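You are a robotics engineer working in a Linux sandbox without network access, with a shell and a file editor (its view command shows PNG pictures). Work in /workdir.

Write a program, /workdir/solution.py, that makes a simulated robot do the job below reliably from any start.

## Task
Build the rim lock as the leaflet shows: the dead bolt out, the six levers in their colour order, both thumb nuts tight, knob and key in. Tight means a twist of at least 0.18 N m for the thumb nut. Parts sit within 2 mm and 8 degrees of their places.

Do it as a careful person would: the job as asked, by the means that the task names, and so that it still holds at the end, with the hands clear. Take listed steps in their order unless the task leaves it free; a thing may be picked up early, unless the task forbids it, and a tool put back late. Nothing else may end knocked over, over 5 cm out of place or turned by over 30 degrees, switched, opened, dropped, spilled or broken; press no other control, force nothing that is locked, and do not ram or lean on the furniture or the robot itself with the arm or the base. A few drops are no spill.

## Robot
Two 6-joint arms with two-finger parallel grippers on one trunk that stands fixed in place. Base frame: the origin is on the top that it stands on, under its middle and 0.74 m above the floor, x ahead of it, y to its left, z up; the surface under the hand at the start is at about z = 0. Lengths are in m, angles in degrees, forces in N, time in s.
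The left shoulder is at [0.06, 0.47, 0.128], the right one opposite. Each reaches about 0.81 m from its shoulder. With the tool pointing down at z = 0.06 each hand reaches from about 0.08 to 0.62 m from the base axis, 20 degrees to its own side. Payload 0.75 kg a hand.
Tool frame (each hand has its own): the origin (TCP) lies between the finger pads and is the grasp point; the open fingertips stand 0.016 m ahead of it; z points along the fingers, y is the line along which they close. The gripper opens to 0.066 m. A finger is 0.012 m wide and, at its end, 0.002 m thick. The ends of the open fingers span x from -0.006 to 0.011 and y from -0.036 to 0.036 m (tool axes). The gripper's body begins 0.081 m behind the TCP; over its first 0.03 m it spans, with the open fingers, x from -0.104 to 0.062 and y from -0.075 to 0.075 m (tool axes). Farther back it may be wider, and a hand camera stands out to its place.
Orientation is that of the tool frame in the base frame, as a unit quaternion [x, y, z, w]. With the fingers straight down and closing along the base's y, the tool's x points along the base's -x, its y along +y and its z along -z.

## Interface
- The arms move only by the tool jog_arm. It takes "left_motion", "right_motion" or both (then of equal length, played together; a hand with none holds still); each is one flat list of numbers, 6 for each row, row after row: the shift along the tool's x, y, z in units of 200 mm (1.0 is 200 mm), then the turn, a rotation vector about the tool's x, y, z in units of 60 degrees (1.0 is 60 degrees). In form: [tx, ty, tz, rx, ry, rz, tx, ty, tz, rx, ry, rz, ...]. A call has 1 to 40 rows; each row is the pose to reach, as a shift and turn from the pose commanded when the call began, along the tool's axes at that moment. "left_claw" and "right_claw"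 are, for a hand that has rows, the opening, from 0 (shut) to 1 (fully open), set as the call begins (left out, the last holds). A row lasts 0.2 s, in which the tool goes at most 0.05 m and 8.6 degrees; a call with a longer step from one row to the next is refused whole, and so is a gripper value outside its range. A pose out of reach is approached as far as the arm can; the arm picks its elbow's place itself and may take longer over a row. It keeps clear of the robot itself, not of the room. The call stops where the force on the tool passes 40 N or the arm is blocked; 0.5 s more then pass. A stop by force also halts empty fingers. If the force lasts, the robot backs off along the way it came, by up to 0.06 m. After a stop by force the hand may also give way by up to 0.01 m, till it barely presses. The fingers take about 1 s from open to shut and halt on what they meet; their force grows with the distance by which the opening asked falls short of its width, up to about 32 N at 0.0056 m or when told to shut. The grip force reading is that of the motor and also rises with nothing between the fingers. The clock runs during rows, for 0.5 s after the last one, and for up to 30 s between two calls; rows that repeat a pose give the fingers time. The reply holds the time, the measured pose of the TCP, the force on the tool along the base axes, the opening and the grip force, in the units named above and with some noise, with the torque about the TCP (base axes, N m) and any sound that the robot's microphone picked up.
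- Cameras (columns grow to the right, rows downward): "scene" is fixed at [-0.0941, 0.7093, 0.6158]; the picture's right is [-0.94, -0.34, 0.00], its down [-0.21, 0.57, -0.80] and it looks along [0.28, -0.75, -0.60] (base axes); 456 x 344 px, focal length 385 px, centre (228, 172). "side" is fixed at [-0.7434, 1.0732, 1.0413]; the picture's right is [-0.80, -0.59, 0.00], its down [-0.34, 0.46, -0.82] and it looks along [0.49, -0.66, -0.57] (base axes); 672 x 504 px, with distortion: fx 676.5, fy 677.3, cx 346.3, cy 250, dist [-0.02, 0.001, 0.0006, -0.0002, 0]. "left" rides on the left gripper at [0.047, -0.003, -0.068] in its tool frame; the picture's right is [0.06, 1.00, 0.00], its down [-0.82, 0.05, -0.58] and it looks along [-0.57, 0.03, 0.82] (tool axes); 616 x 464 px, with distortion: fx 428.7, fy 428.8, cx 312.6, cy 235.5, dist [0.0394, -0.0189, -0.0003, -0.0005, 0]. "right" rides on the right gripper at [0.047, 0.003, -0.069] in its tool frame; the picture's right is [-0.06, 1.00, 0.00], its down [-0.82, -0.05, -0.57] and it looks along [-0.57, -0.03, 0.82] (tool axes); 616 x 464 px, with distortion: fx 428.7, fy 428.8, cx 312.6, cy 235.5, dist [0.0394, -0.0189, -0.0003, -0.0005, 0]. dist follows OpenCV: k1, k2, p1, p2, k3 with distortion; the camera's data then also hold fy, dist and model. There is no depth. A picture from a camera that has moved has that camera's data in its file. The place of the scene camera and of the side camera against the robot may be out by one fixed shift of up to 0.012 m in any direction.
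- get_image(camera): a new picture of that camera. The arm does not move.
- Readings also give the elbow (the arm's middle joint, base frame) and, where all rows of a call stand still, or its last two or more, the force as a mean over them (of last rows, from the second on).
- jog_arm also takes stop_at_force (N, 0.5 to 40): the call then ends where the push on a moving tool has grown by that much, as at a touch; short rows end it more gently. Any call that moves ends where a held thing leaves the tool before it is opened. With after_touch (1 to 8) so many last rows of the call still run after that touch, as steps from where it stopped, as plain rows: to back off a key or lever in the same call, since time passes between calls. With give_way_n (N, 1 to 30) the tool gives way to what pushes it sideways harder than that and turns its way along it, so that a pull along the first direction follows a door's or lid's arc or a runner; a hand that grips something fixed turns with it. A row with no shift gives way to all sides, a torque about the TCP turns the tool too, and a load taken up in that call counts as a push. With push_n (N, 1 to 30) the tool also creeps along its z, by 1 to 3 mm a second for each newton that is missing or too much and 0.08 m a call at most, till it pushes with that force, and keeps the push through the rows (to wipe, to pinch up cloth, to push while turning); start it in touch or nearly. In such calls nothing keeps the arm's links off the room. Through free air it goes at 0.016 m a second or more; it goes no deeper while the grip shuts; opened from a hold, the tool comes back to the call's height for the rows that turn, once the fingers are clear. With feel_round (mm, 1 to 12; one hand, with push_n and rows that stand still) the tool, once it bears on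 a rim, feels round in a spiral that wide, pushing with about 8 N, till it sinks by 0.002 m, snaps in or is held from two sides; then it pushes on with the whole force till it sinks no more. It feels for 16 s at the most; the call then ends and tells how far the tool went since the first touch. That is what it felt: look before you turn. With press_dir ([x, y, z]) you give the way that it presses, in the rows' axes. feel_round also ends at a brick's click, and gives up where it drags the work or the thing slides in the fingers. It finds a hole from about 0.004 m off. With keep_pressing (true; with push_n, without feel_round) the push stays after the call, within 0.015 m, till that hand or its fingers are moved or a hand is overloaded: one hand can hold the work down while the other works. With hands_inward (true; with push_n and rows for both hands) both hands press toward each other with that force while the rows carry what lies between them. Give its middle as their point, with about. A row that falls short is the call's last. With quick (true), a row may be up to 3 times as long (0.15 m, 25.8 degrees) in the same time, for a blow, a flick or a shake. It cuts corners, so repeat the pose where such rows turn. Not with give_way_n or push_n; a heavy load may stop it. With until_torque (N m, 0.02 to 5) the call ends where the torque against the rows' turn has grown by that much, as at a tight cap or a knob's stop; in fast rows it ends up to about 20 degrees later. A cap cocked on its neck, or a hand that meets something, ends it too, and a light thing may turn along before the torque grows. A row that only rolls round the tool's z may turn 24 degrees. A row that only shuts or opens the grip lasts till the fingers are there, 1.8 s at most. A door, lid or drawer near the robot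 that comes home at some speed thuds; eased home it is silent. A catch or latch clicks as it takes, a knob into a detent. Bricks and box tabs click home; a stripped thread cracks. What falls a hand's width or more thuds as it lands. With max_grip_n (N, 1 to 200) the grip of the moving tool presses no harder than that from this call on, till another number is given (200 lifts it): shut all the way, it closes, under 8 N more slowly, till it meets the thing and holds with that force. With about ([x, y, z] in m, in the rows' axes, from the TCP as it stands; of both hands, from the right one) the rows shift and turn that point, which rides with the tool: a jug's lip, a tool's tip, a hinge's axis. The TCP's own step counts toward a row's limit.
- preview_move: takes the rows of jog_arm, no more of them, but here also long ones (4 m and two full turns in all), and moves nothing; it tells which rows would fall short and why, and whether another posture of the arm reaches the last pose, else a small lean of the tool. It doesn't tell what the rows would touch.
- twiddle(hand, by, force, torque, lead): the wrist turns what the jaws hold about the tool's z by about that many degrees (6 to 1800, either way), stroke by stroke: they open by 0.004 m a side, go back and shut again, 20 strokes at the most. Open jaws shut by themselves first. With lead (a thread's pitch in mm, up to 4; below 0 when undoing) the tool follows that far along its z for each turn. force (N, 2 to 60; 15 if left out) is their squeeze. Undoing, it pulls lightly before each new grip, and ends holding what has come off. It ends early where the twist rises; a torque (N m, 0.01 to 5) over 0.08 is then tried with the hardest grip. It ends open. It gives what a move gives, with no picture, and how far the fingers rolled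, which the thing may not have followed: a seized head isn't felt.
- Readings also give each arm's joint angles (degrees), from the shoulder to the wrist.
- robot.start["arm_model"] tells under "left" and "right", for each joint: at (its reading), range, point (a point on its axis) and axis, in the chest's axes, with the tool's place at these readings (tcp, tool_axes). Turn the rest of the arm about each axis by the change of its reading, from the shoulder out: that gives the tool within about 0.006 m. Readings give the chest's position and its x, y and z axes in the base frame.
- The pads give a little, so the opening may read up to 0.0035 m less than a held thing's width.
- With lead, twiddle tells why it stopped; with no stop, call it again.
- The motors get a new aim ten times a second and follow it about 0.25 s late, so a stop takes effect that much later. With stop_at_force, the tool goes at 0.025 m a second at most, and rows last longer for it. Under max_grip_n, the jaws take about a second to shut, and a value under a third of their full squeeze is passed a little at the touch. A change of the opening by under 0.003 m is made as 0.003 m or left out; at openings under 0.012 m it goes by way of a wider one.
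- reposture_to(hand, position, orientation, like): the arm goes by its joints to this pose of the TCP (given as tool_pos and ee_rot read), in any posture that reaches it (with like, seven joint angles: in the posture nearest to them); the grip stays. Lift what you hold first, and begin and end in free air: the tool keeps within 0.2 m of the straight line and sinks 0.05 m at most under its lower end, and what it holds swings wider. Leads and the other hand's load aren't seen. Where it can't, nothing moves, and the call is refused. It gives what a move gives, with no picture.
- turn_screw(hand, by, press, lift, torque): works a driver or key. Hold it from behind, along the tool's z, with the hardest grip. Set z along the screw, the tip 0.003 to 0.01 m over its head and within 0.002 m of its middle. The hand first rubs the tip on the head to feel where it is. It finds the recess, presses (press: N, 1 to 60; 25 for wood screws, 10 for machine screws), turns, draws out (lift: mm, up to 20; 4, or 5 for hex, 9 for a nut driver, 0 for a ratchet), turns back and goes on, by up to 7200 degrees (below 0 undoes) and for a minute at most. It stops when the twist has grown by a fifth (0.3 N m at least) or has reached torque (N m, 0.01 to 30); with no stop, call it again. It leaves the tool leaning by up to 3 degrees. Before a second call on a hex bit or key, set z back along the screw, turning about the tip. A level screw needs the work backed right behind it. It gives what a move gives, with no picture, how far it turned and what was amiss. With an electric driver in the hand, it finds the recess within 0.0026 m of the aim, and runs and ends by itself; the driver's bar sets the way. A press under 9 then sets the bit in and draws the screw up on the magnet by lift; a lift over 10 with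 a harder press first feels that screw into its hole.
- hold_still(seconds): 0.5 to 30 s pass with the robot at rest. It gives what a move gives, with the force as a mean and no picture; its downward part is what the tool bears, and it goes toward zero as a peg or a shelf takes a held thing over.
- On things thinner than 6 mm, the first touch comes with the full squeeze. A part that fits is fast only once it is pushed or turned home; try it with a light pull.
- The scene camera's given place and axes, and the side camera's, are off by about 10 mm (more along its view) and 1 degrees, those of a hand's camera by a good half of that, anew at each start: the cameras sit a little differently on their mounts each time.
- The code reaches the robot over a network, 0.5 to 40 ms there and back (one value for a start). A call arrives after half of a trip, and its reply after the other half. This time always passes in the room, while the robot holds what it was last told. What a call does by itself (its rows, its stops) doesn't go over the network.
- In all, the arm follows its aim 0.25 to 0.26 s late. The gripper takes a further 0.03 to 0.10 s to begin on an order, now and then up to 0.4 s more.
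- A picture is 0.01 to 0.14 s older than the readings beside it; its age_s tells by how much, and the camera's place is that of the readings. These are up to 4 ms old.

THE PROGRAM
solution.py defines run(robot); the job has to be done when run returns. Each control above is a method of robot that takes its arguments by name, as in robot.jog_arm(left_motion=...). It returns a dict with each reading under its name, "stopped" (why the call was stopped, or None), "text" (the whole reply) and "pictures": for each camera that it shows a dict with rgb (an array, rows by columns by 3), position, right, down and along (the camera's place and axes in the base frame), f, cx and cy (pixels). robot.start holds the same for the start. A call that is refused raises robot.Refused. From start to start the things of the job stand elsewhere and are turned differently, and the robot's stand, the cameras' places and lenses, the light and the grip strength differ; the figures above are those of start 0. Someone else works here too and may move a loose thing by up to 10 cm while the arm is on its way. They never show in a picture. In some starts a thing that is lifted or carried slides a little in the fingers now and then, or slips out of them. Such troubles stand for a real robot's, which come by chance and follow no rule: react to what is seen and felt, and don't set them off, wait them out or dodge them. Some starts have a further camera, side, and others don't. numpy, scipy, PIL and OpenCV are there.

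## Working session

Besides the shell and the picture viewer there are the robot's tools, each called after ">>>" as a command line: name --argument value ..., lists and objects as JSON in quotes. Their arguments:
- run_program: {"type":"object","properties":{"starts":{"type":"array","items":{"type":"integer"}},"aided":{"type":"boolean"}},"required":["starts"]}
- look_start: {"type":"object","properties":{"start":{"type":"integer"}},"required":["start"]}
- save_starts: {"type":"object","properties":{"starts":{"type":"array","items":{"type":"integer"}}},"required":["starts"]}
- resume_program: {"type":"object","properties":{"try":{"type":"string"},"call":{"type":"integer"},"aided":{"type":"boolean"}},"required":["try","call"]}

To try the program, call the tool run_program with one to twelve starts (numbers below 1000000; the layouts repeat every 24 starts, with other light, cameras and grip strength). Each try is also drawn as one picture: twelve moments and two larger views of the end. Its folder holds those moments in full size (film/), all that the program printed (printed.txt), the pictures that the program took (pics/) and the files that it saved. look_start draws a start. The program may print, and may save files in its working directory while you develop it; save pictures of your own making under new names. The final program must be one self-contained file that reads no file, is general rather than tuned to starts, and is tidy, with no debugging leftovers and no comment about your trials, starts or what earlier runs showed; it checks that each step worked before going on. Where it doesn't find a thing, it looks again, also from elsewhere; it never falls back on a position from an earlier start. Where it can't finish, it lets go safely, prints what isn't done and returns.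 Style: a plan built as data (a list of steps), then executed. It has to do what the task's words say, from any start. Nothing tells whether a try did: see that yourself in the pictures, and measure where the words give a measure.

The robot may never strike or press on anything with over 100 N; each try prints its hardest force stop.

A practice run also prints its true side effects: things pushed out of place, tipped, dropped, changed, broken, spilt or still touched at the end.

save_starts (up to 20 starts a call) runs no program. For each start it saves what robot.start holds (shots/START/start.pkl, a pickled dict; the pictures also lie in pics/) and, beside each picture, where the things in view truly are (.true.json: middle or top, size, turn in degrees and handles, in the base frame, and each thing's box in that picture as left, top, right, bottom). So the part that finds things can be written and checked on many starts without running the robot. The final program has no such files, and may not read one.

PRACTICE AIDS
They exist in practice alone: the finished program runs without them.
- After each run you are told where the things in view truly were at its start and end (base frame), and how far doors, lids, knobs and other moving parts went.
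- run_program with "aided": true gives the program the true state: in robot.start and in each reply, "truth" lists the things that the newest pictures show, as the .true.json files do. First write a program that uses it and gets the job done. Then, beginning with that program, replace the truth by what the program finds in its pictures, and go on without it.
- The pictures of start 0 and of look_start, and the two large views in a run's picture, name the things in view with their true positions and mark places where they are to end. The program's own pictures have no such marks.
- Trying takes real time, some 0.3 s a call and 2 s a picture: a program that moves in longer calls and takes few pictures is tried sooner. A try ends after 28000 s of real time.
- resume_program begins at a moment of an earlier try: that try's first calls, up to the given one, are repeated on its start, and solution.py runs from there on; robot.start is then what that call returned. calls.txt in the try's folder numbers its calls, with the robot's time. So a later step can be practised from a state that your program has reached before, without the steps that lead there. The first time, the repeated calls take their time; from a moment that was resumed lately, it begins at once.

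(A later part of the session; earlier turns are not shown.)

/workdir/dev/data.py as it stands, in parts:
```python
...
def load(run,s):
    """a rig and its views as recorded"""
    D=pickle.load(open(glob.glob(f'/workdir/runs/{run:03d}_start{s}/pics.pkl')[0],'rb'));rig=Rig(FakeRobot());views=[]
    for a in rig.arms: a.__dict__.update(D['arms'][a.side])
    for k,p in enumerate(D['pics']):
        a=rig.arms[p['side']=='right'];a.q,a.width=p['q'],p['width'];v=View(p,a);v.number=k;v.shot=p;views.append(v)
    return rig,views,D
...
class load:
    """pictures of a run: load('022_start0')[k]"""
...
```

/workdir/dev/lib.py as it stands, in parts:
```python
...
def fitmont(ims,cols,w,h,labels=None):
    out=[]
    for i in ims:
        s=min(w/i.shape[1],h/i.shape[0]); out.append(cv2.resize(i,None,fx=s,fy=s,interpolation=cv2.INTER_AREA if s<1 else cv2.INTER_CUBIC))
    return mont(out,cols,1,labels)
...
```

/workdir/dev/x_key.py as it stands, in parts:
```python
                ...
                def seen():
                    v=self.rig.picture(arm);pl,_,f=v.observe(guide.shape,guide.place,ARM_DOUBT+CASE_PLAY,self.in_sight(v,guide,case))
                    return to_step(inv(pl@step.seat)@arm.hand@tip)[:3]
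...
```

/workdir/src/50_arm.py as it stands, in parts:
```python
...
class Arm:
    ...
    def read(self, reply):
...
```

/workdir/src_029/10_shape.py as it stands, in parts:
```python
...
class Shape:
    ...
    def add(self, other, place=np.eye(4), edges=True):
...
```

View /workdir/tmp/a.png

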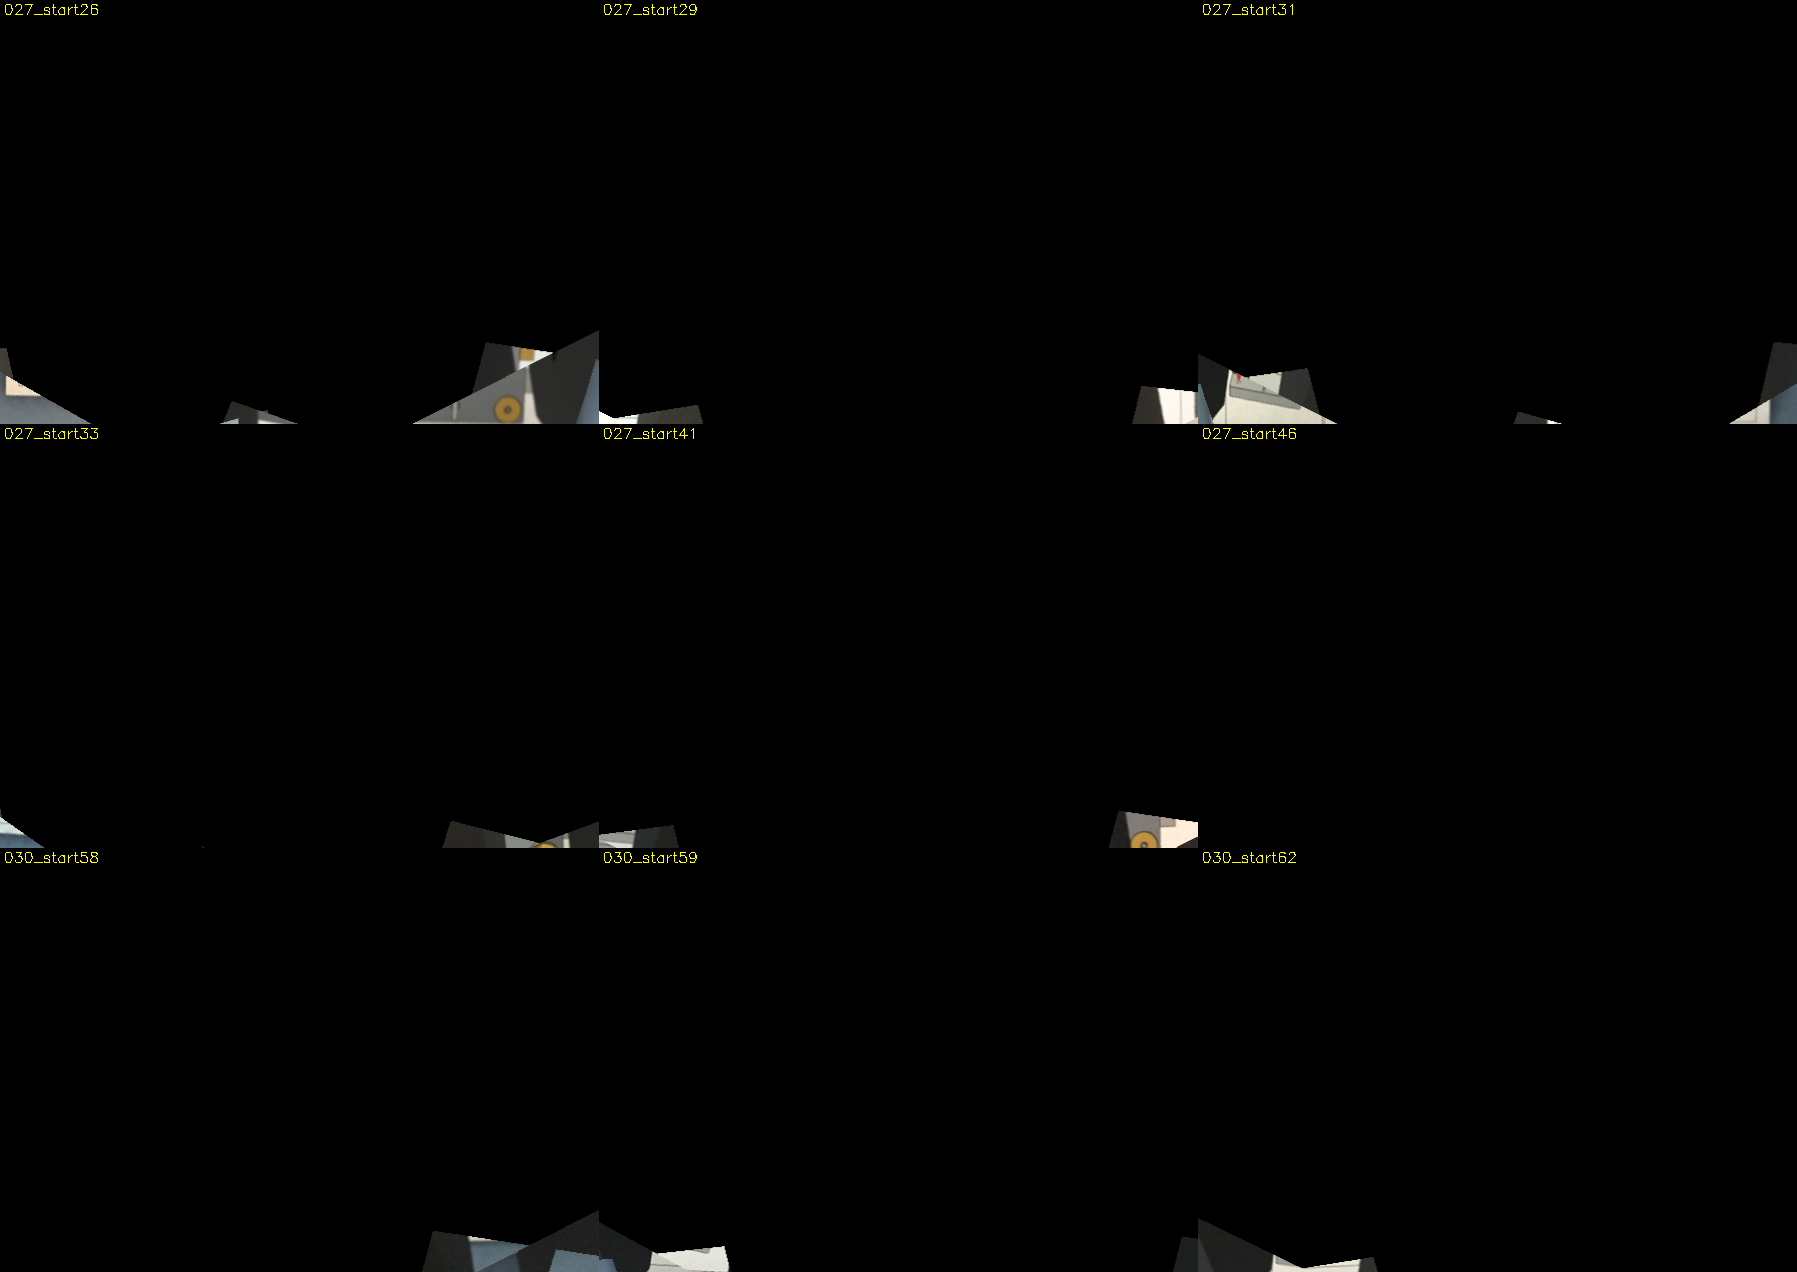

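```bash
cd /workdir && cat > tmp/t13.py <<'E'
exec(open('/workdir/dev/data.py').read())
import glob,os,json
D=pickle.load(open('runs/004_start0/pics.pkl','rb'));print(len(D),type(D))
D=list(D.values()) if isinstance(D,dict) else D
ims=[np.ascontiguousarray(p['rgb'][...,::-1]) for p in D]
w=[(np.mean(i[:230].min(2)>140)) for i in ims];idx=np.argsort(w)[::-1][:4];print(idx)
cv2.imwrite('tmp/a.png',fitmont([ims[i] for i in idx],2,800,603,[str(i) for i in idx]))
orders=set()
for s in range(1000,1079):
  for c in ('scene','side'):
    f=f'shots/{s}/pics/000_{c}.true.json'
    if os.path.exists(f): orders.add(tuple(t['name'].split('-')[0] for t in json.load(open(f))['things'] if 'lever' in t['name']))
print([o for o in orders if len(o)>=5])
E
python3 tmp/t13.py
```

```text
46 <class 'list'>
[42 40 41 43]
[('red', 'white', 'blue', 'black', 'green', 'purple')]
```

View /workdir/tmp/a.png

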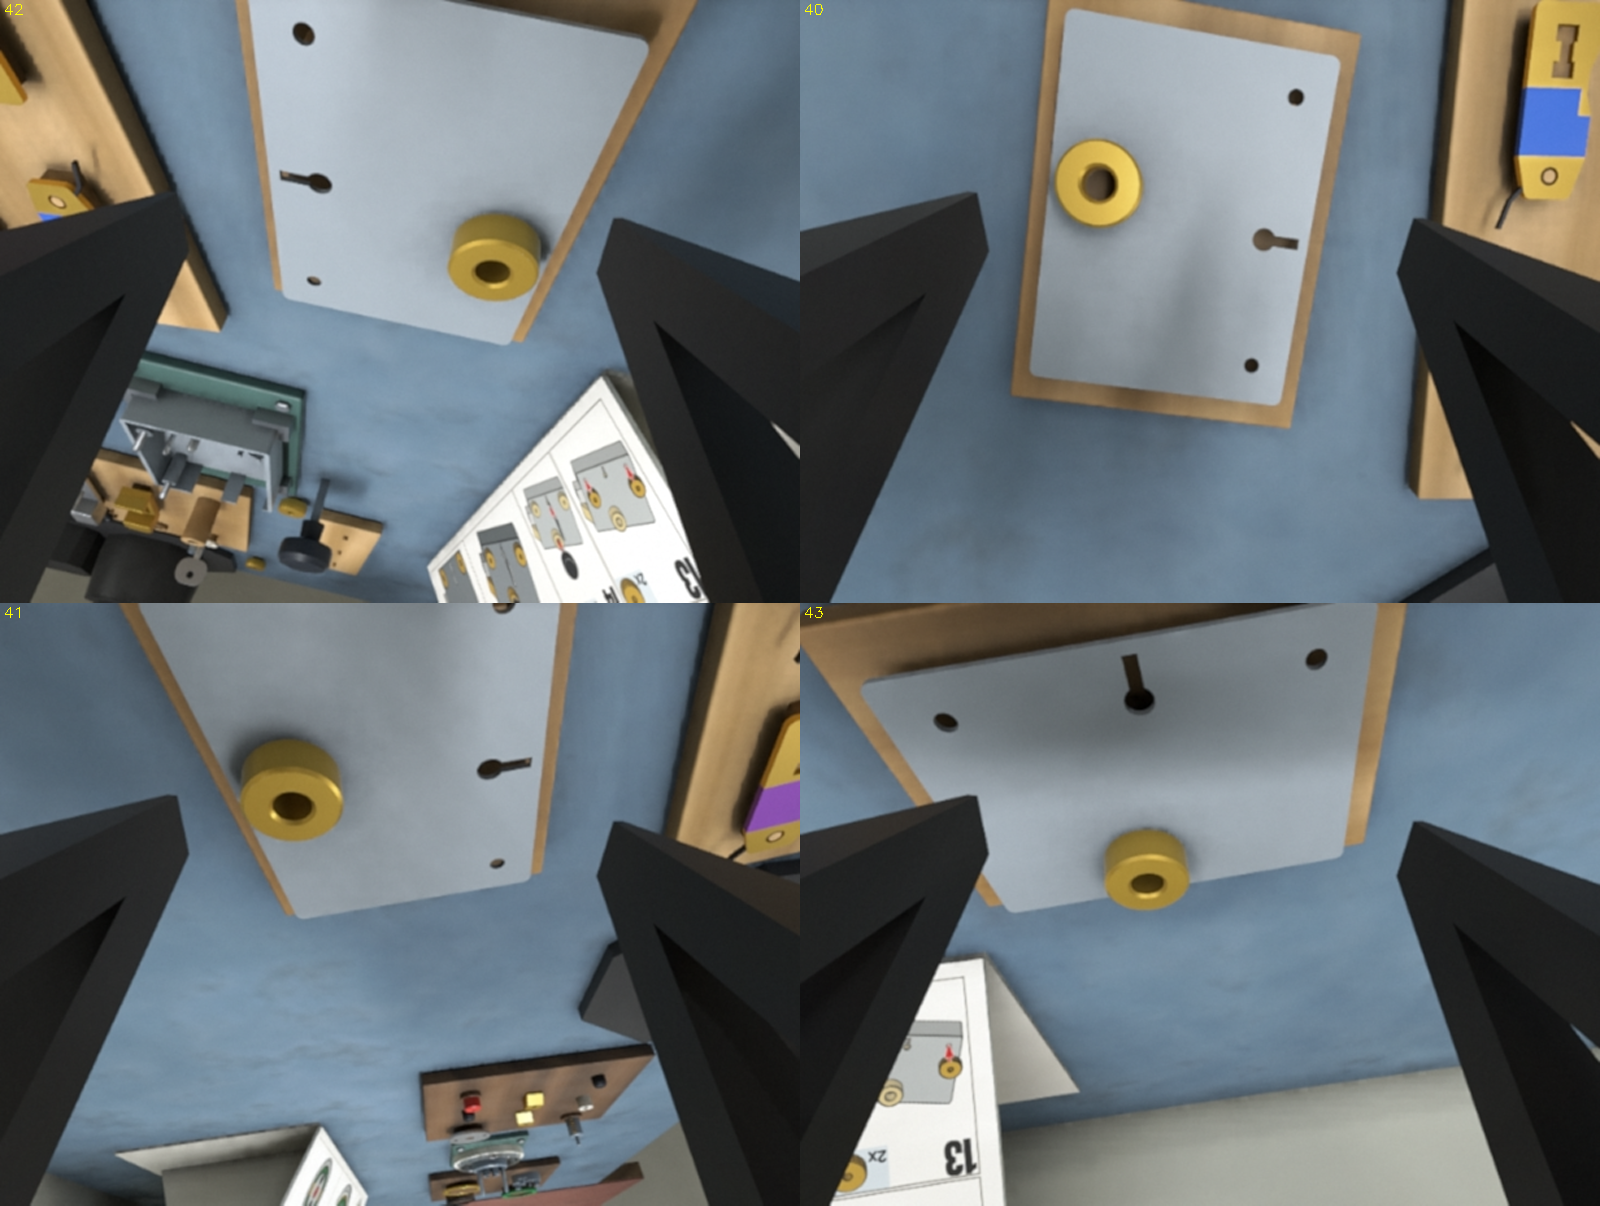

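```bash
cd /workdir && cat > tmp/t14.py <<'E'
exec(open('/workdir/dev/data.py').read())
import glob,os,json
ims=[];lab=[];seen=set()
for s in range(1000,1079):
    f=f'shots/{s}/pics/000_side.png'
    if not os.path.exists(f) or s%24 in seen: continue
    im=cv2.imread(f);g=cv2.GaussianBlur(im,(0,0),1.).min(2).astype('f')
    m=(g>0.8*np.percentile(g,99.3)).astype('u1');m=cv2.morphologyEx(m,cv2.MORPH_CLOSE,np.ones((9,9)))
    cs=cv2.findContours(m,cv2.RETR_EXTERNAL,cv2.CHAIN_APPROX_SIMPLE)[0]
    cs=[c for c in cs if 6000<cv2.contourArea(c)<30000]
    if not cs: continue
    c=min(cs,key=lambda c:np.linalg.norm(c.mean((0,1))-(270,160)));x,y,w,h=cv2.boundingRect(c)
    if cv2.Laplacian(im[y:y+h,x:x+w],cv2.CV_32F).std()<17: continue
    seen.add(s%24);ims.append(cv2.resize(im[y:y+int(h*.7),x:x+w],(440,330),interpolation=cv2.INTER_CUBIC));lab.append(f'{s} L{s%24}')
print(lab)
cv2.imwrite('tmp/a.png',fitmont(ims[:12],4,440,330,lab[:12]))
E
python3 tmp/t14.py
```

```text
['1001 L17', '1002 L18', '1003 L19', '1004 L20', '1005 L21', '1006 L22', '1007 L23', '1008 L0', '1009 L1', '1010 L2', '1011 L3', '1012 L4', '1013 L5', '1014 L6', '1015 L7', '1016 L8', '1017 L9', '1018 L10', '1019 L11', '1020 L12', '1021 L13', '1022 L14', '1023 L15', '1048 L16']
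```

View /workdir/tmp/a.png

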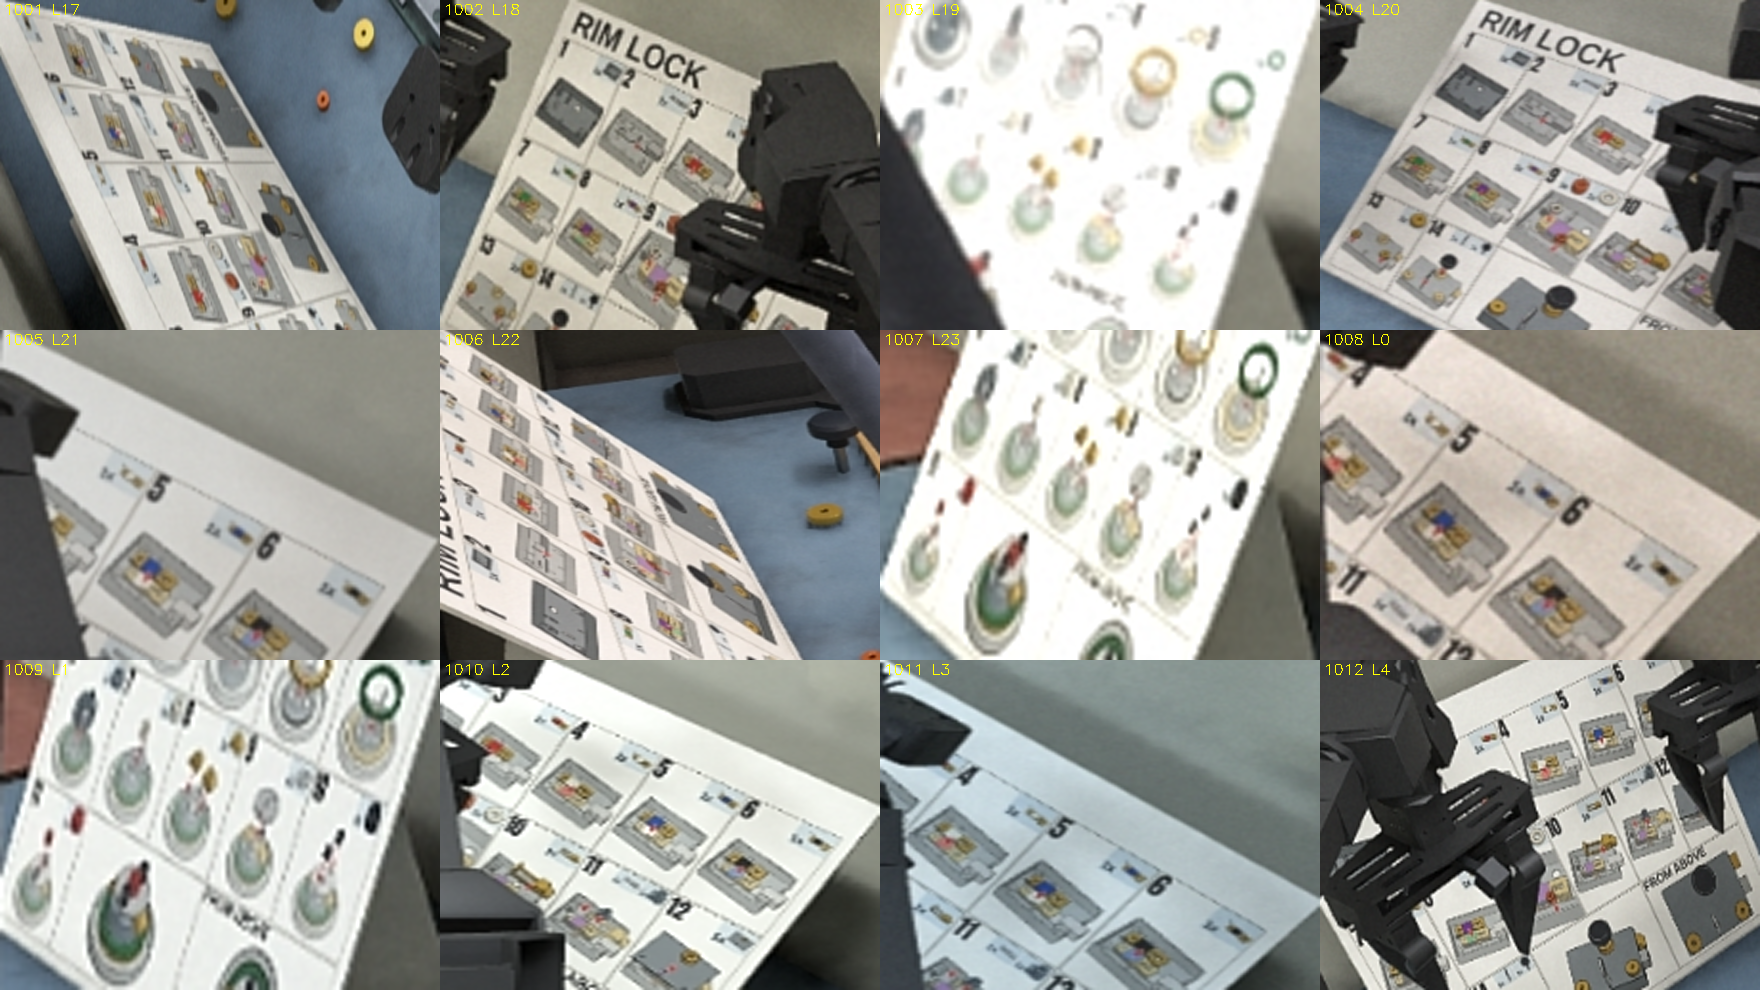

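>>> run_program --starts '[63,66,1049,1072,1006,1053,1015,1026,1031,1010]' --aided true

```text
start 63: the program ran to its end; ended at 1452 s after 815 calls; force stops 0; side effects: none; picture: runs/036_start63/film.png
truly, at the start (base frame, m): dead bolt middle [0.057, -0.205, 0.031], turned -90.0 degrees; red-marked lever middle [0.102, 0.193, 0.021], turned -92.0 degrees; white-marked lever middle [0.047, 0.292, 0.021], turned -92.0 degrees; blue-marked lever middle [0.16, 0.191, 0.021], turned -92.0 degrees; black-marked lever middle [0.105, 0.291, 0.021], turned -92.0 degrees; green-marked lever middle [0.044, 0.194, 0.021], turned -92.0 degrees; purple-marked lever middle [0.163, 0.289, 0.021], turned -92.0 degrees; packing washer middle [0.175, -0.302, 0.022], turned -90.0 degrees; key bush middle [0.365, -0.135, 0.005], turned -147.0 degrees; latch bolt middle [0.113, -0.205, 0.029], turned -90.0 degrees; knob follower middle [0.249, -0.356, 0.012], turned -18.0 degrees; latch spring middle [0.058, -0.311, 0.016], turned -180.0 degrees; rim lock cover middle [0.274, 0.202, 0.03], turned -90.0 degrees; door knob middle [0.228, -0.295, 0.034], turned -170.0 degrees; pipe key middle [0.175, -0.235, 0.042], turned -90.0 degrees; thumb nut middle [0.279, 0.035, 0.007], turned -173.0 degrees
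truly, at the end (base frame, m): dead bolt middle [0.176, -0.025, 0.022], turned -90.0 degrees; red-marked lever middle [0.178, 0.005, 0.015], turned -89.0 degrees; white-marked lever middle [0.178, 0.005, 0.018], turned -89.0 degrees; blue-marked lever middle [0.178, 0.006, 0.02], turned -91.0 degrees; black-marked lever middle [0.178, 0.006, 0.022], turned -90.0 degrees; green-marked lever middle [0.179, 0.005, 0.025], turned -90.0 degrees; purple-marked lever middle [0.178, 0.006, 0.027], turned -90.0 degrees; packing washer middle [0.176, 0.025, 0.03], turned -69.0 degrees; key bush middle [0.152, -0.007, 0.016], turned 161.0 degrees; latch bolt middle [0.21, -0.039, 0.02], turned -89.0 degrees; latch spring middle [0.21, 0.021, 0.024], turned 2.0 degrees; rim lock cover middle [0.182, -0.009, 0.041], turned -90.0 degrees; door knob middle [0.21, -0.017, 0.048], turned -88.0 degrees; pipe key middle [0.152, -0.007, 0.05], turned -89.0 degrees; thumb nut middle [0.15, -0.056, 0.042], turned 160.0 degrees; thumb nut middle [0.149, 0.039, 0.042], turned -2.0 degrees

start 66: the program ran to its end; ended at 1568 s after 898 calls; force stops 0; side effects: none; picture: runs/036_start66/film.png
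truly, at the start (base frame, m): dead bolt middle [0.058, -0.214, 0.031], turned -90.0 degrees; red-marked lever middle [0.099, 0.198, 0.021], turned -92.0 degrees; white-marked lever middle [0.045, 0.298, 0.021], turned -92.0 degrees; blue-marked lever middle [0.157, 0.196, 0.021], turned -92.0 degrees; black-marked lever middle [0.103, 0.296, 0.021], turned -92.0 degrees; green-marked lever middle [0.041, 0.2, 0.021], turned -92.0 degrees; purple-marked lever middle [0.161, 0.294, 0.021], turned -92.0 degrees; packing washer middle [0.177, -0.31, 0.022], turned -90.0 degrees; key bush middle [0.28, 0.023, 0.005], turned -21.0 degrees; latch bolt middle [0.114, -0.214, 0.029], turned -90.0 degrees; knob follower middle [0.108, -0.057, 0.012], turned 135.0 degrees; latch spring middle [0.059, -0.32, 0.016], turned -180.0 degrees; rim lock cover middle [0.276, 0.184, 0.03], turned -94.0 degrees; door knob middle [0.345, -0.052, 0.034], turned -166.0 degrees; pipe key middle [0.176, -0.243, 0.042], turned -90.0 degrees; thumb nut middle [0.231, -0.204, 0.007], turned -152.0 degrees
truly, at the end (base frame, m): dead bolt middle [0.177, -0.026, 0.022], turned -90.0 degrees; red-marked lever middle [0.179, 0.005, 0.015], turned -90.0 degrees; white-marked lever middle [0.179, 0.004, 0.018], turned -90.0 degrees; blue-marked lever middle [0.179, 0.005, 0.02], turned -90.0 degrees; black-marked lever middle [0.179, 0.005, 0.022], turned -90.0 degrees; green-marked lever middle [0.179, 0.005, 0.025], turned -91.0 degrees; purple-marked lever middle [0.179, 0.004, 0.027], turned -91.0 degrees; packing washer middle [0.177, 0.024, 0.03], turned -77.0 degrees; key bush middle [0.153, -0.008, 0.016], turned 112.0 degrees; latch bolt middle [0.211, -0.041, 0.02], turned -90.0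 degrees; knob follower middle [0.211, -0.022, 0.021], turned 91.0 degrees; latch spring middle [0.211, 0.02, 0.024], turned 1.0 degrees; rim lock cover middle [0.183, -0.011, 0.041], turned -90.0 degrees; door knob middle [0.211, -0.019, 0.048], turned -179.0 degrees; pipe key middle [0.153, -0.008, 0.05], turned -91.0 degrees; thumb nut middle [0.15, 0.038, 0.042], turned -142.0 degrees
dead bolt: the arm was stopped: stopped in row 4 (right hand): the held thing left the tool; the commanded pose is now the measured one
dead bolt: the arm was stopped: stopped in row 2 (right hand): the held thing left the tool; the commanded pose is now the measured one
key bush: the key bush is not where it was
follower: the follower does not sit right
cover: the arm was stopped: stopped in row 6 (left hand): the held thing left the tool; the commanded pose is now the measured one

start 1049: the program did not end by itself; ended at 0 s after 0 calls; force stops 0; side effects: none; picture: runs/036_start1049/film.png
truly, at the start (base frame, m): dead bolt middle [0.032, -0.219, 0.031], turned -90.0 degrees; red-marked lever middle [0.082, 0.199, 0.021], turned -85.0 degrees; white-marked lever middle [0.015, 0.291, 0.021], turned -85.0 degrees; blue-marked lever middle [0.14, 0.204, 0.021], turned -85.0 degrees; black-marked lever middle [0.073, 0.296, 0.021], turned -85.0 degrees; green-marked lever middle [0.025, 0.193, 0.021], turned -85.0 degrees; purple-marked lever middle [0.131, 0.302, 0.021], turned -85.0 degrees; packing washer middle [0.149, -0.316, 0.022], turned -90.0 degrees; key bush middle [0.355, -0.071, 0.005], turned -75.0 degrees; latch bolt middle [0.088, -0.22, 0.029], turned -90.0 degrees; knob follower middle [-0.037, -0.318, 0.008], turned 88.0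 degrees; latch spring middle [0.032, -0.325, 0.016], turned 180.0 degrees; rim lock cover middle [0.291, 0.251, 0.03], turned -73.0 degrees; door knob middle [0.206, -0.309, 0.034], turned -161.0 degrees; pipe key middle [0.15, -0.249, 0.042], turned -90.0 degrees; thumb nut middle [0.285, -0.075, 0.007], turned -128.0 degrees
truly, at the end (base frame, m): dead bolt middle [0.032, -0.219, 0.031], turned -90.0 degrees; red-marked lever middle [0.082, 0.199, 0.021], turned -85.0 degrees; white-marked lever middle [0.015, 0.291, 0.021], turned -85.0 degrees; blue-marked lever middle [0.14, 0.204, 0.021], turned -85.0 degrees; black-marked lever middle [0.073, 0.296, 0.021], turned -85.0 degrees; green-marked lever middle [0.025, 0.193, 0.021], turned -85.0 degrees; purple-marked lever middle [0.131, 0.302, 0.021], turned -85.0 degrees; packing washer middle [0.149, -0.316, 0.022], turned -90.0 degrees; key bush middle [0.355, -0.071, 0.005], turned -75.0 degrees; latch bolt middle [0.088, -0.22, 0.029], turned -90.0 degrees; knob follower middle [-0.037, -0.318, 0.008], turned 88.0 degrees; latch spring middle [0.032, -0.325, 0.016], turned 180.0 degrees; rim lock cover middle [0.291, 0.251, 0.03], turned -73.0 degrees; door knob middle [0.206, -0.309, 0.034], turned -161.0 degrees; pipe key middle [0.15, -0.249, 0.042], turned -90.0 degrees; thumb nut middle [0.285, -0.075, 0.007], turned -128.0 degrees

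start 1072: the program ran to its end; ended at 1788 s after 925 calls; force stops 0; side effects: none; picture: runs/036_start1072/film.png
truly, at the start (base frame, m): dead bolt middle [0.234, 0.192, 0.031], turned 89.0 degrees; red-marked lever middle [0.213, -0.17, 0.021], turned 95.0 degrees; white-marked lever middle [0.28, -0.262, 0.021], turned 95.0 degrees; blue-marked lever middle [0.156, -0.175, 0.021], turned 95.0 degrees; black-marked lever middle [0.222, -0.268, 0.021], turned 95.0 degrees; green-marked lever middle [0.271, -0.165, 0.021], turned 95.0 degrees; purple-marked lever middle [0.165, -0.273, 0.021], turned 95.0 degrees; packing washer middle [0.117, 0.29, 0.022], turned 89.0 degrees; key bush middle [0.306, 0.244, 0.005], turned 166.0 degrees; latch bolt middle [0.178, 0.193, 0.029], turned 89.0 degrees; knob follower middle [0.038, 0.356, 0.012], turned -179.0 degrees; latch spring middle [0.235, 0.298, 0.016], turned -1.0 degrees; rim lock cover middle [0.016, -0.249, 0.03], turned 80.0 degrees; door knob middle [0.022, -0.091, 0.034], turned 56.0 degrees; pipe key middle [0.116, 0.223, 0.042], turned 89.0 degrees; thumb nut middle [0.15, 0.371, 0.007], turned 24.0 degrees
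truly, at the end (base frame, m): dead bolt middle [0.122, 0.026, 0.022], turned 90.0 degrees; red-marked lever middle [0.119, -0.004, 0.015], turned 91.0 degrees; white-marked lever middle [0.119, -0.005, 0.018], turned 91.0 degrees; blue-marked lever middle [0.119, -0.005, 0.02], turned 91.0 degrees; black-marked lever middle [0.119, -0.004, 0.022], turned 90.0 degrees; green-marked lever middle [0.119, -0.004, 0.025], turned 90.0 degrees; purple-marked lever middle [0.12, -0.004, 0.027], turned 89.0 degrees; packing washer middle [0.122, -0.024, 0.03], turned -154.0 degrees; key bush middle [0.146, 0.008, 0.016], turned -159.0 degrees; latch bolt middle [0.088, 0.04, 0.02], turned 89.0 degrees; knob follower middle [0.088, 0.015, 0.021], turned 89.0 degrees; latch spring middle [0.088, -0.02, 0.024], turned -179.0 degrees; rim lock cover middle [0.116, 0.01, 0.041], turned 90.0 degrees; door knob middle [0.088, 0.018, 0.048], turned 89.0 degrees; pipe key middle [0.146, 0.008, 0.05], turned 89.0 degrees; thumb nut middle [0.149, 0.057, 0.042], turned -81.0 degrees
packing washer: the arm was stopped: stopped in row 9 (left hand): the held thing left the tool; the commanded pose is now the measured one
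packing washer: the packing washer is not where it was
packing washer: the packing washer is not where it was
packing washer: the packing washer is not where it was
packing washer: the packing washer is not where it was
packing washer: the packing washer is not where it was
packing washer: the packing washer is not where it was

start 1006: the program ran to its end; ended at 1371 s after 778 calls; force stops 0; side effects: none; picture: runs/036_start1006/film.png
truly, at the start (base frame, m): dead bolt middle [0.274, 0.229, 0.031], turned 103.0 degrees; red-marked lever middle [0.214, -0.206, 0.021], turned 79.0 degrees; white-marked lever middle [0.253, -0.313, 0.021], turned 79.0 degrees; blue-marked lever middle [0.157, -0.195, 0.021], turned 79.0 degrees; black-marked lever middle [0.196, -0.302, 0.021], turned 79.0 degrees; green-marked lever middle [0.271, -0.217, 0.021], turned 79.0 degrees; purple-marked lever middle [0.139, -0.291, 0.021], turned 79.0 degrees; packing washer middle [0.137, 0.297, 0.022], turned 103.0 degrees; key bush middle [-0.079, -0.021, 0.005], turned 50.0 degrees; latch bolt middle [0.219, 0.217, 0.029], turned 103.0 degrees; knob follower middle [0.068, 0.275, 0.012], turned 139.0 degrees; latch spring middle [0.25, 0.332, 0.016], turned 13.0 degrees; rim lock cover middle [0.018, -0.197, 0.03], turned 82.0 degrees; door knob middle [-0.035, 0.272, 0.034], turned -150.0 degrees; pipe key middle [0.152, 0.232, 0.042], turned 103.0 degrees; thumb nut middle [0.244, 0.083, 0.007], turned -42.0 degrees
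truly, at the end (base frame, m): dead bolt middle [0.123, 0.024, 0.022], turned 89.0 degrees; red-marked lever middle [0.12, -0.005, 0.015], turned 90.0 degrees; blue-marked lever middle [0.121, -0.005, 0.02], turned 88.0 degrees; black-marked lever middle [0.121, -0.005, 0.022], turned 88.0 degrees; green-marked lever middle [0.12, -0.005, 0.025], turned 91.0 degrees; purple-marked lever middle [0.12, -0.005, 0.027], turned 90.0 degrees; packing washer middle [0.122, -0.024, 0.03], turned 86.0 degrees; key bush middle [0.147, 0.007, 0.016], turned 157.0 degrees; latch bolt middle [0.089, 0.04, 0.02], turned 89.0 degrees; knob follower middle [0.089, 0.014, 0.021], turned 83.0 degrees; latch spring middle [0.089, -0.02, 0.023], turned 179.0 degrees; rim lock cover middle [0.117, 0.009, 0.041], turned 89.0 degrees; door knob middle [0.089, 0.018, 0.048], turned -98.0 degrees; pipe key middle [0.147, 0.007, 0.05], turned 88.0 degrees; thumb nut middle [0.15, 0.056, 0.042], turned -69.0 degrees; thumb nut middle [0.149, -0.039, 0.042], turned 95.0 degrees
thumb nut: the thumb nut sat badly in the fingers
thumb nut: the arm was stopped: stopped in row 17 (left hand): the held thing left the tool; the commanded pose is now the measured one
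thumb nut: the arm was stopped: stopped in row 13 (right hand): the held thing left the tool; the commanded pose is now the measured one

start 1053: the program ran to its end; ended at 1171 s after 679 calls; force stops 0; side effects: none; picture: runs/036_start1053/film.png
truly, at the start (base frame, m): dead bolt middle [0.038, -0.216, 0.031], turned -85.0 degrees; red-marked lever middle [0.076, 0.195, 0.021], turned -85.0 degrees; white-marked lever middle [0.01, 0.287, 0.021], turned -85.0 degrees; blue-marked lever middle [0.134, 0.199, 0.021], turned -85.0 degrees; black-marked lever middle [0.068, 0.292, 0.021], turned -85.0 degrees; green-marked lever middle [0.019, 0.19, 0.021], turned -85.0 degrees; purple-marked lever middle [0.126, 0.297, 0.021], turned -85.0 degrees; packing washer middle [0.164, -0.302, 0.022], turned -85.0 degrees; key bush middle [0.272, -0.001, 0.005], turned -45.0 degrees; latch bolt middle [0.094, -0.211, 0.029], turned -85.0 degrees; knob follower middle [0.272, -0.08, 0.012], turned -76.0 degrees; latch spring middle [0.047, -0.321, 0.016], turned -175.0 degrees; rim lock cover middle [0.26, 0.217, 0.03], turned -87.0 degrees; door knob middle [0.32, -0.311, 0.034], turned -135.0 degrees; pipe key middle [0.158, -0.236, 0.042], turned -85.0 degrees; thumb nut middle [0.322, -0.051, 0.007], turned -75.0 degrees
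truly, at the end (base frame, m): dead bolt middle [0.177, -0.025, 0.022], turned -90.0 degrees; red-marked lever middle [0.18, 0.005, 0.015], turned -89.0 degrees; white-marked lever middle [0.18, 0.005, 0.018], turned -89.0 degrees; blue-marked lever middle [0.179, 0.005, 0.02], turned -90.0 degrees; black-marked lever middle [0.179, 0.005, 0.022], turned -90.0 degrees; green-marked lever middle [0.179, 0.005, 0.025], turned -90.0 degrees; packing washer middle [0.177, 0.024, 0.03], turned -61.0 degrees; key bush middle [0.153, -0.008, 0.016], turned 23.0 degrees; latch bolt middle [0.21, -0.04, 0.02], turned -90.0 degrees; knob follower middle [0.211, -0.014, 0.021], turned -89.0 degrees; latch spring middle [0.211, 0.02, 0.023], turned 0.0 degrees; rim lock cover middle [0.183, -0.01, 0.041], turned -90.0 degrees; door knob middle [0.211, -0.018, 0.048], turned -89.0 degrees; pipe key middle [0.153, -0.007, 0.05], turned -90.0 degrees; thumb nut middle [0.15, -0.057, 0.042], turned -72.0 degrees; thumb nut middle [0.15, 0.038, 0.042], turned 61.0 degrees

start 1015: the program ran to its end; ended at 1202 s after 713 calls; force stops 0; side effects: none; picture: runs/036_start1015/film.png
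truly, at the start (base frame, m): dead bolt middle [0.069, -0.201, 0.031], turned -95.0 degrees; red-marked lever middle [0.092, 0.188, 0.021], turned -77.0 degrees; white-marked lever middle [0.013, 0.27, 0.021], turned -77.0 degrees; blue-marked lever middle [0.149, 0.202, 0.021], turned -77.0 degrees; black-marked lever middle [0.07, 0.284, 0.021], turned -77.0 degrees; green-marked lever middle [0.036, 0.175, 0.021], turned -77.0 degrees; purple-marked lever middle [0.126, 0.297, 0.021], turned -77.0 degrees; packing washer middle [0.179, -0.307, 0.022], turned -95.0 degrees; key bush middle [0.338, -0.401, 0.005], turned -82.0 degrees; latch bolt middle [0.125, -0.206, 0.029], turned -95.0 degrees; knob follower middle [0.341, -0.207, 0.012], turned 140.0 degrees; latch spring middle [0.061, -0.306, 0.016], turned 175.0 degrees; rim lock cover middle [0.286, 0.183, 0.03], turned -102.0 degrees; door knob middle [0.143, -0.12, 0.018], turned -70.0 degrees; pipe key middle [0.185, -0.24, 0.042], turned -95.0 degrees; thumb nut middle [0.418, -0.237, 0.007], turned 167.0 degrees
truly, at the end (base frame, m): dead bolt middle [0.177, -0.026, 0.022], turned -90.0 degrees; red-marked lever middle [0.179, 0.005, 0.015], turned -93.0 degrees; white-marked lever middle [0.179, 0.005, 0.018], turned -93.0 degrees; blue-marked lever middle [0.179, 0.005, 0.02], turned -93.0 degrees; black-marked lever middle [0.18, 0.005, 0.022], turned -91.0 degrees; green-marked lever middle [0.179, 0.005, 0.025], turned -91.0 degrees; purple-marked lever middle [0.18, 0.004, 0.027], turned -90.0 degrees; packing washer middle [0.178, 0.024, 0.03], turned -72.0 degrees; key bush middle [0.154, -0.008, 0.016], turned -97.0 degrees; latch bolt middle [0.211, -0.04, 0.02], turned -90.0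 degrees; knob follower middle [0.211, -0.014, 0.021], turned -88.0 degrees; latch spring middle [0.211, 0.021, 0.024], turned 1.0 degrees; rim lock cover middle [0.183, -0.01, 0.041], turned -90.0 degrees; door knob middle [0.211, -0.018, 0.048], turned 2.0 degrees; pipe key middle [0.153, -0.008, 0.05], turned -90.0 degrees; thumb nut middle [0.15, -0.057, 0.042], turned 134.0 degrees

start 1026: the program ran to its end; ended at 1401 s after 797 calls; force stops 0; side effects: none; picture: runs/036_start1026/film.png
truly, at the start (base frame, m): dead bolt middle [0.058, -0.214, 0.031], turned -90.0 degrees; red-marked lever middle [0.099, 0.198, 0.021], turned -92.0 degrees; white-marked lever middle [0.045, 0.298, 0.021], turned -92.0 degrees; blue-marked lever middle [0.157, 0.196, 0.021], turned -92.0 degrees; black-marked lever middle [0.103, 0.296, 0.021], turned -92.0 degrees; green-marked lever middle [0.041, 0.2, 0.021], turned -92.0 degrees; purple-marked lever middle [0.161, 0.294, 0.021], turned -92.0 degrees; packing washer middle [0.177, -0.31, 0.022], turned -90.0 degrees; key bush middle [0.28, 0.023, 0.005], turned -21.0 degrees; latch bolt middle [0.114, -0.214, 0.029], turned -90.0 degrees; knob follower middle [0.108, -0.057, 0.012], turned 134.0 degrees; latch spring middle [0.059, -0.32, 0.016], turned -180.0 degrees; rim lock cover middle [0.276, 0.184, 0.03], turned -94.0 degrees; door knob middle [0.345, -0.052, 0.034], turned -166.0 degrees; pipe key middle [0.176, -0.243, 0.042], turned -90.0 degrees; thumb nut middle [0.231, -0.204, 0.007], turned -152.0 degrees
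truly, at the end (base frame, m): dead bolt middle [0.177, -0.026, 0.022], turned -90.0 degrees; red-marked lever middle [0.18, 0.004, 0.015], turned -88.0 degrees; white-marked lever middle [0.18, 0.004, 0.018], turned -88.0 degrees; blue-marked lever middle [0.18, 0.004, 0.02], turned -88.0 degrees; black-marked lever middle [0.179, 0.004, 0.022], turned -90.0 degrees; green-marked lever middle [0.179, 0.004, 0.025], turned -90.0 degrees; purple-marked lever middle [0.179, 0.004, 0.027], turned -90.0 degrees; packing washer middle [0.177, 0.023, 0.03], turned -78.0 degrees; key bush middle [0.153, -0.008, 0.016], turned 36.0 degrees; latch bolt middle [0.21, -0.04, 0.02], turned -90.0 degrees; knob follower middle [0.211, -0.015, 0.021], turned -90.0 degrees; latch spring middle [0.211, 0.02, 0.023], turned 0.0 degrees; rim lock cover middle [0.183, -0.01, 0.041], turned -90.0 degrees; door knob middle [0.211, -0.018, 0.048], turned -180.0 degrees; pipe key middle [0.153, -0.007, 0.05], turned -91.0 degrees; thumb nut middle [0.15, 0.038, 0.042], turned -153.0 degrees

start 1031: the program ran to its end; ended at 1441 s after 847 calls; force stops 0; side effects: none; picture: runs/036_start1031/film.png
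truly, at the start (base frame, m): dead bolt middle [0.03, -0.208, 0.031], turned -91.0 degrees; red-marked lever middle [0.084, 0.194, 0.021], turned -103.0 degrees; white-marked lever middle [0.049, 0.303, 0.021], turned -103.0 degrees; blue-marked lever middle [0.14, 0.181, 0.021], turned -103.0 degrees; black-marked lever middle [0.106, 0.29, 0.021], turned -103.0 degrees; green-marked lever middle [0.027, 0.207, 0.021], turned -103.0 degrees; purple-marked lever middle [0.162, 0.276, 0.021], turned -103.0 degrees; packing washer middle [0.147, -0.307, 0.022], turned -91.0 degrees; key bush middle [0.324, -0.168, 0.007], turned 90.0 degrees; latch bolt middle [0.086, -0.21, 0.029], turned -91.0 degrees; knob follower middle [0.239, -0.387, 0.012], turned -12.0 degrees; latch spring middle [0.029, -0.314, 0.016], turned 179.0 degrees; rim lock cover middle [0.295, 0.213, 0.03], turned -83.0 degrees; door knob middle [0.341, 0.056, 0.034], turned 146.0 degrees; pipe key middle [0.147, -0.24, 0.042], turned -91.0 degrees; thumb nut middle [0.235, -0.166, 0.007], turned 89.0 degrees
truly, at the end (base frame, m): dead bolt middle [0.177, -0.026, 0.022], turned -90.0 degrees; red-marked lever middle [0.18, 0.004, 0.015], turned -88.0 degrees; white-marked lever middle [0.18, 0.004, 0.018], turned -88.0 degrees; blue-marked lever middle [0.18, 0.004, 0.02], turned -88.0 degrees; black-marked lever middle [0.179, 0.004, 0.022], turned -89.0 degrees; green-marked lever middle [0.179, 0.004, 0.025], turned -91.0 degrees; purple-marked lever middle [0.179, 0.004, 0.027], turned -91.0 degrees; packing washer middle [0.177, 0.023, 0.03], turned -61.0 degrees; key bush middle [0.153, -0.009, 0.016], turned 159.0 degrees; latch bolt middle [0.211, -0.041, 0.02], turned -91.0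 degrees; latch spring middle [0.211, 0.019, 0.023], turned 180.0 degrees; rim lock cover middle [0.183, -0.01, 0.041], turned -90.0 degrees; door knob middle [0.211, -0.018, 0.048], turned -178.0 degrees; pipe key middle [0.153, -0.008, 0.05], turned -90.0 degrees; thumb nut middle [0.15, 0.038, 0.042], turned 136.0 degrees; thumb nut middle [0.15, -0.057, 0.042], turned 110.0 degrees
white lever: the white lever does not sit right
green lever: the green lever does not sit right

start 1010: the program ran to its end; ended at 1456 s after 841 calls; force stops 0; side effects: none; picture: runs/036_start1010/film.png
truly, at the start (base frame, m): dead bolt middle [0.02, -0.191, 0.031], turned -93.0 degrees; red-marked lever middle [0.087, 0.204, 0.021], turned -97.0 degrees; white-marked lever middle [0.042, 0.308, 0.021], turned -97.0 degrees; blue-marked lever middle [0.144, 0.197, 0.021], turned -97.0 degrees; black-marked lever middle [0.099, 0.301, 0.021], turned -97.0 degrees; green-marked lever middle [0.029, 0.211, 0.021], turned -97.0 degrees; purple-marked lever middle [0.157, 0.294, 0.021], turned -97.0 degrees; packing washer middle [0.132, -0.295, 0.022], turned -93.0 degrees; key bush middle [0.353, -0.256, 0.005], turned -7.0 degrees; latch bolt middle [0.076, -0.195, 0.029], turned -93.0 degrees; knob follower middle [0.211, -0.398, 0.012], turned 121.0 degrees; latch spring middle [0.014, -0.297, 0.016], turned 177.0 degrees; rim lock cover middle [0.29, 0.251, 0.03], turned -78.0 degrees; door knob middle [0.334, -0.355, 0.034], turned 165.0 degrees; pipe key middle [0.136, -0.228, 0.042], turned -93.0 degrees; thumb nut middle [0.298, 0.033, 0.007], turned 67.0 degrees
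truly, at the end (base frame, m): dead bolt middle [0.177, -0.027, 0.022], turned -90.0 degrees; red-marked lever middle [0.18, 0.004, 0.015], turned -88.0 degrees; blue-marked lever middle [0.179, 0.005, 0.02], turned -91.0 degrees; black-marked lever middle [0.18, 0.004, 0.022], turned -90.0 degrees; green-marked lever middle [0.179, 0.004, 0.025], turned -90.0 degrees; purple-marked lever middle [0.18, 0.004, 0.027], turned -90.0 degrees; packing washer middle [0.177, 0.024, 0.03], turned -68.0 degrees; key bush middle [0.153, -0.008, 0.016], turned -66.0 degrees; latch bolt middle [0.211, -0.04, 0.02], turned -91.0 degrees; knob follower middle [0.211, -0.014, 0.021], turned -92.0 degrees; latch spring middle [0.211, 0.02, 0.023], turned -1.0 degrees; rim lock cover middle [0.183, -0.01, 0.041], turned -90.0 degrees; door knob middle [0.211, -0.018, 0.048], turned 178.0 degrees; pipe key middle [0.153, -0.008, 0.05], turned -90.0 degrees; thumb nut middle [0.15, -0.057, 0.042], turned 57.0 degrees; thumb nut middle [0.15, 0.038, 0.042], turned 90.0 degrees
thumb nut: the arm was stopped: stopped in row 9 (left hand): the held thing left the tool; the commanded pose is now the measured one
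```

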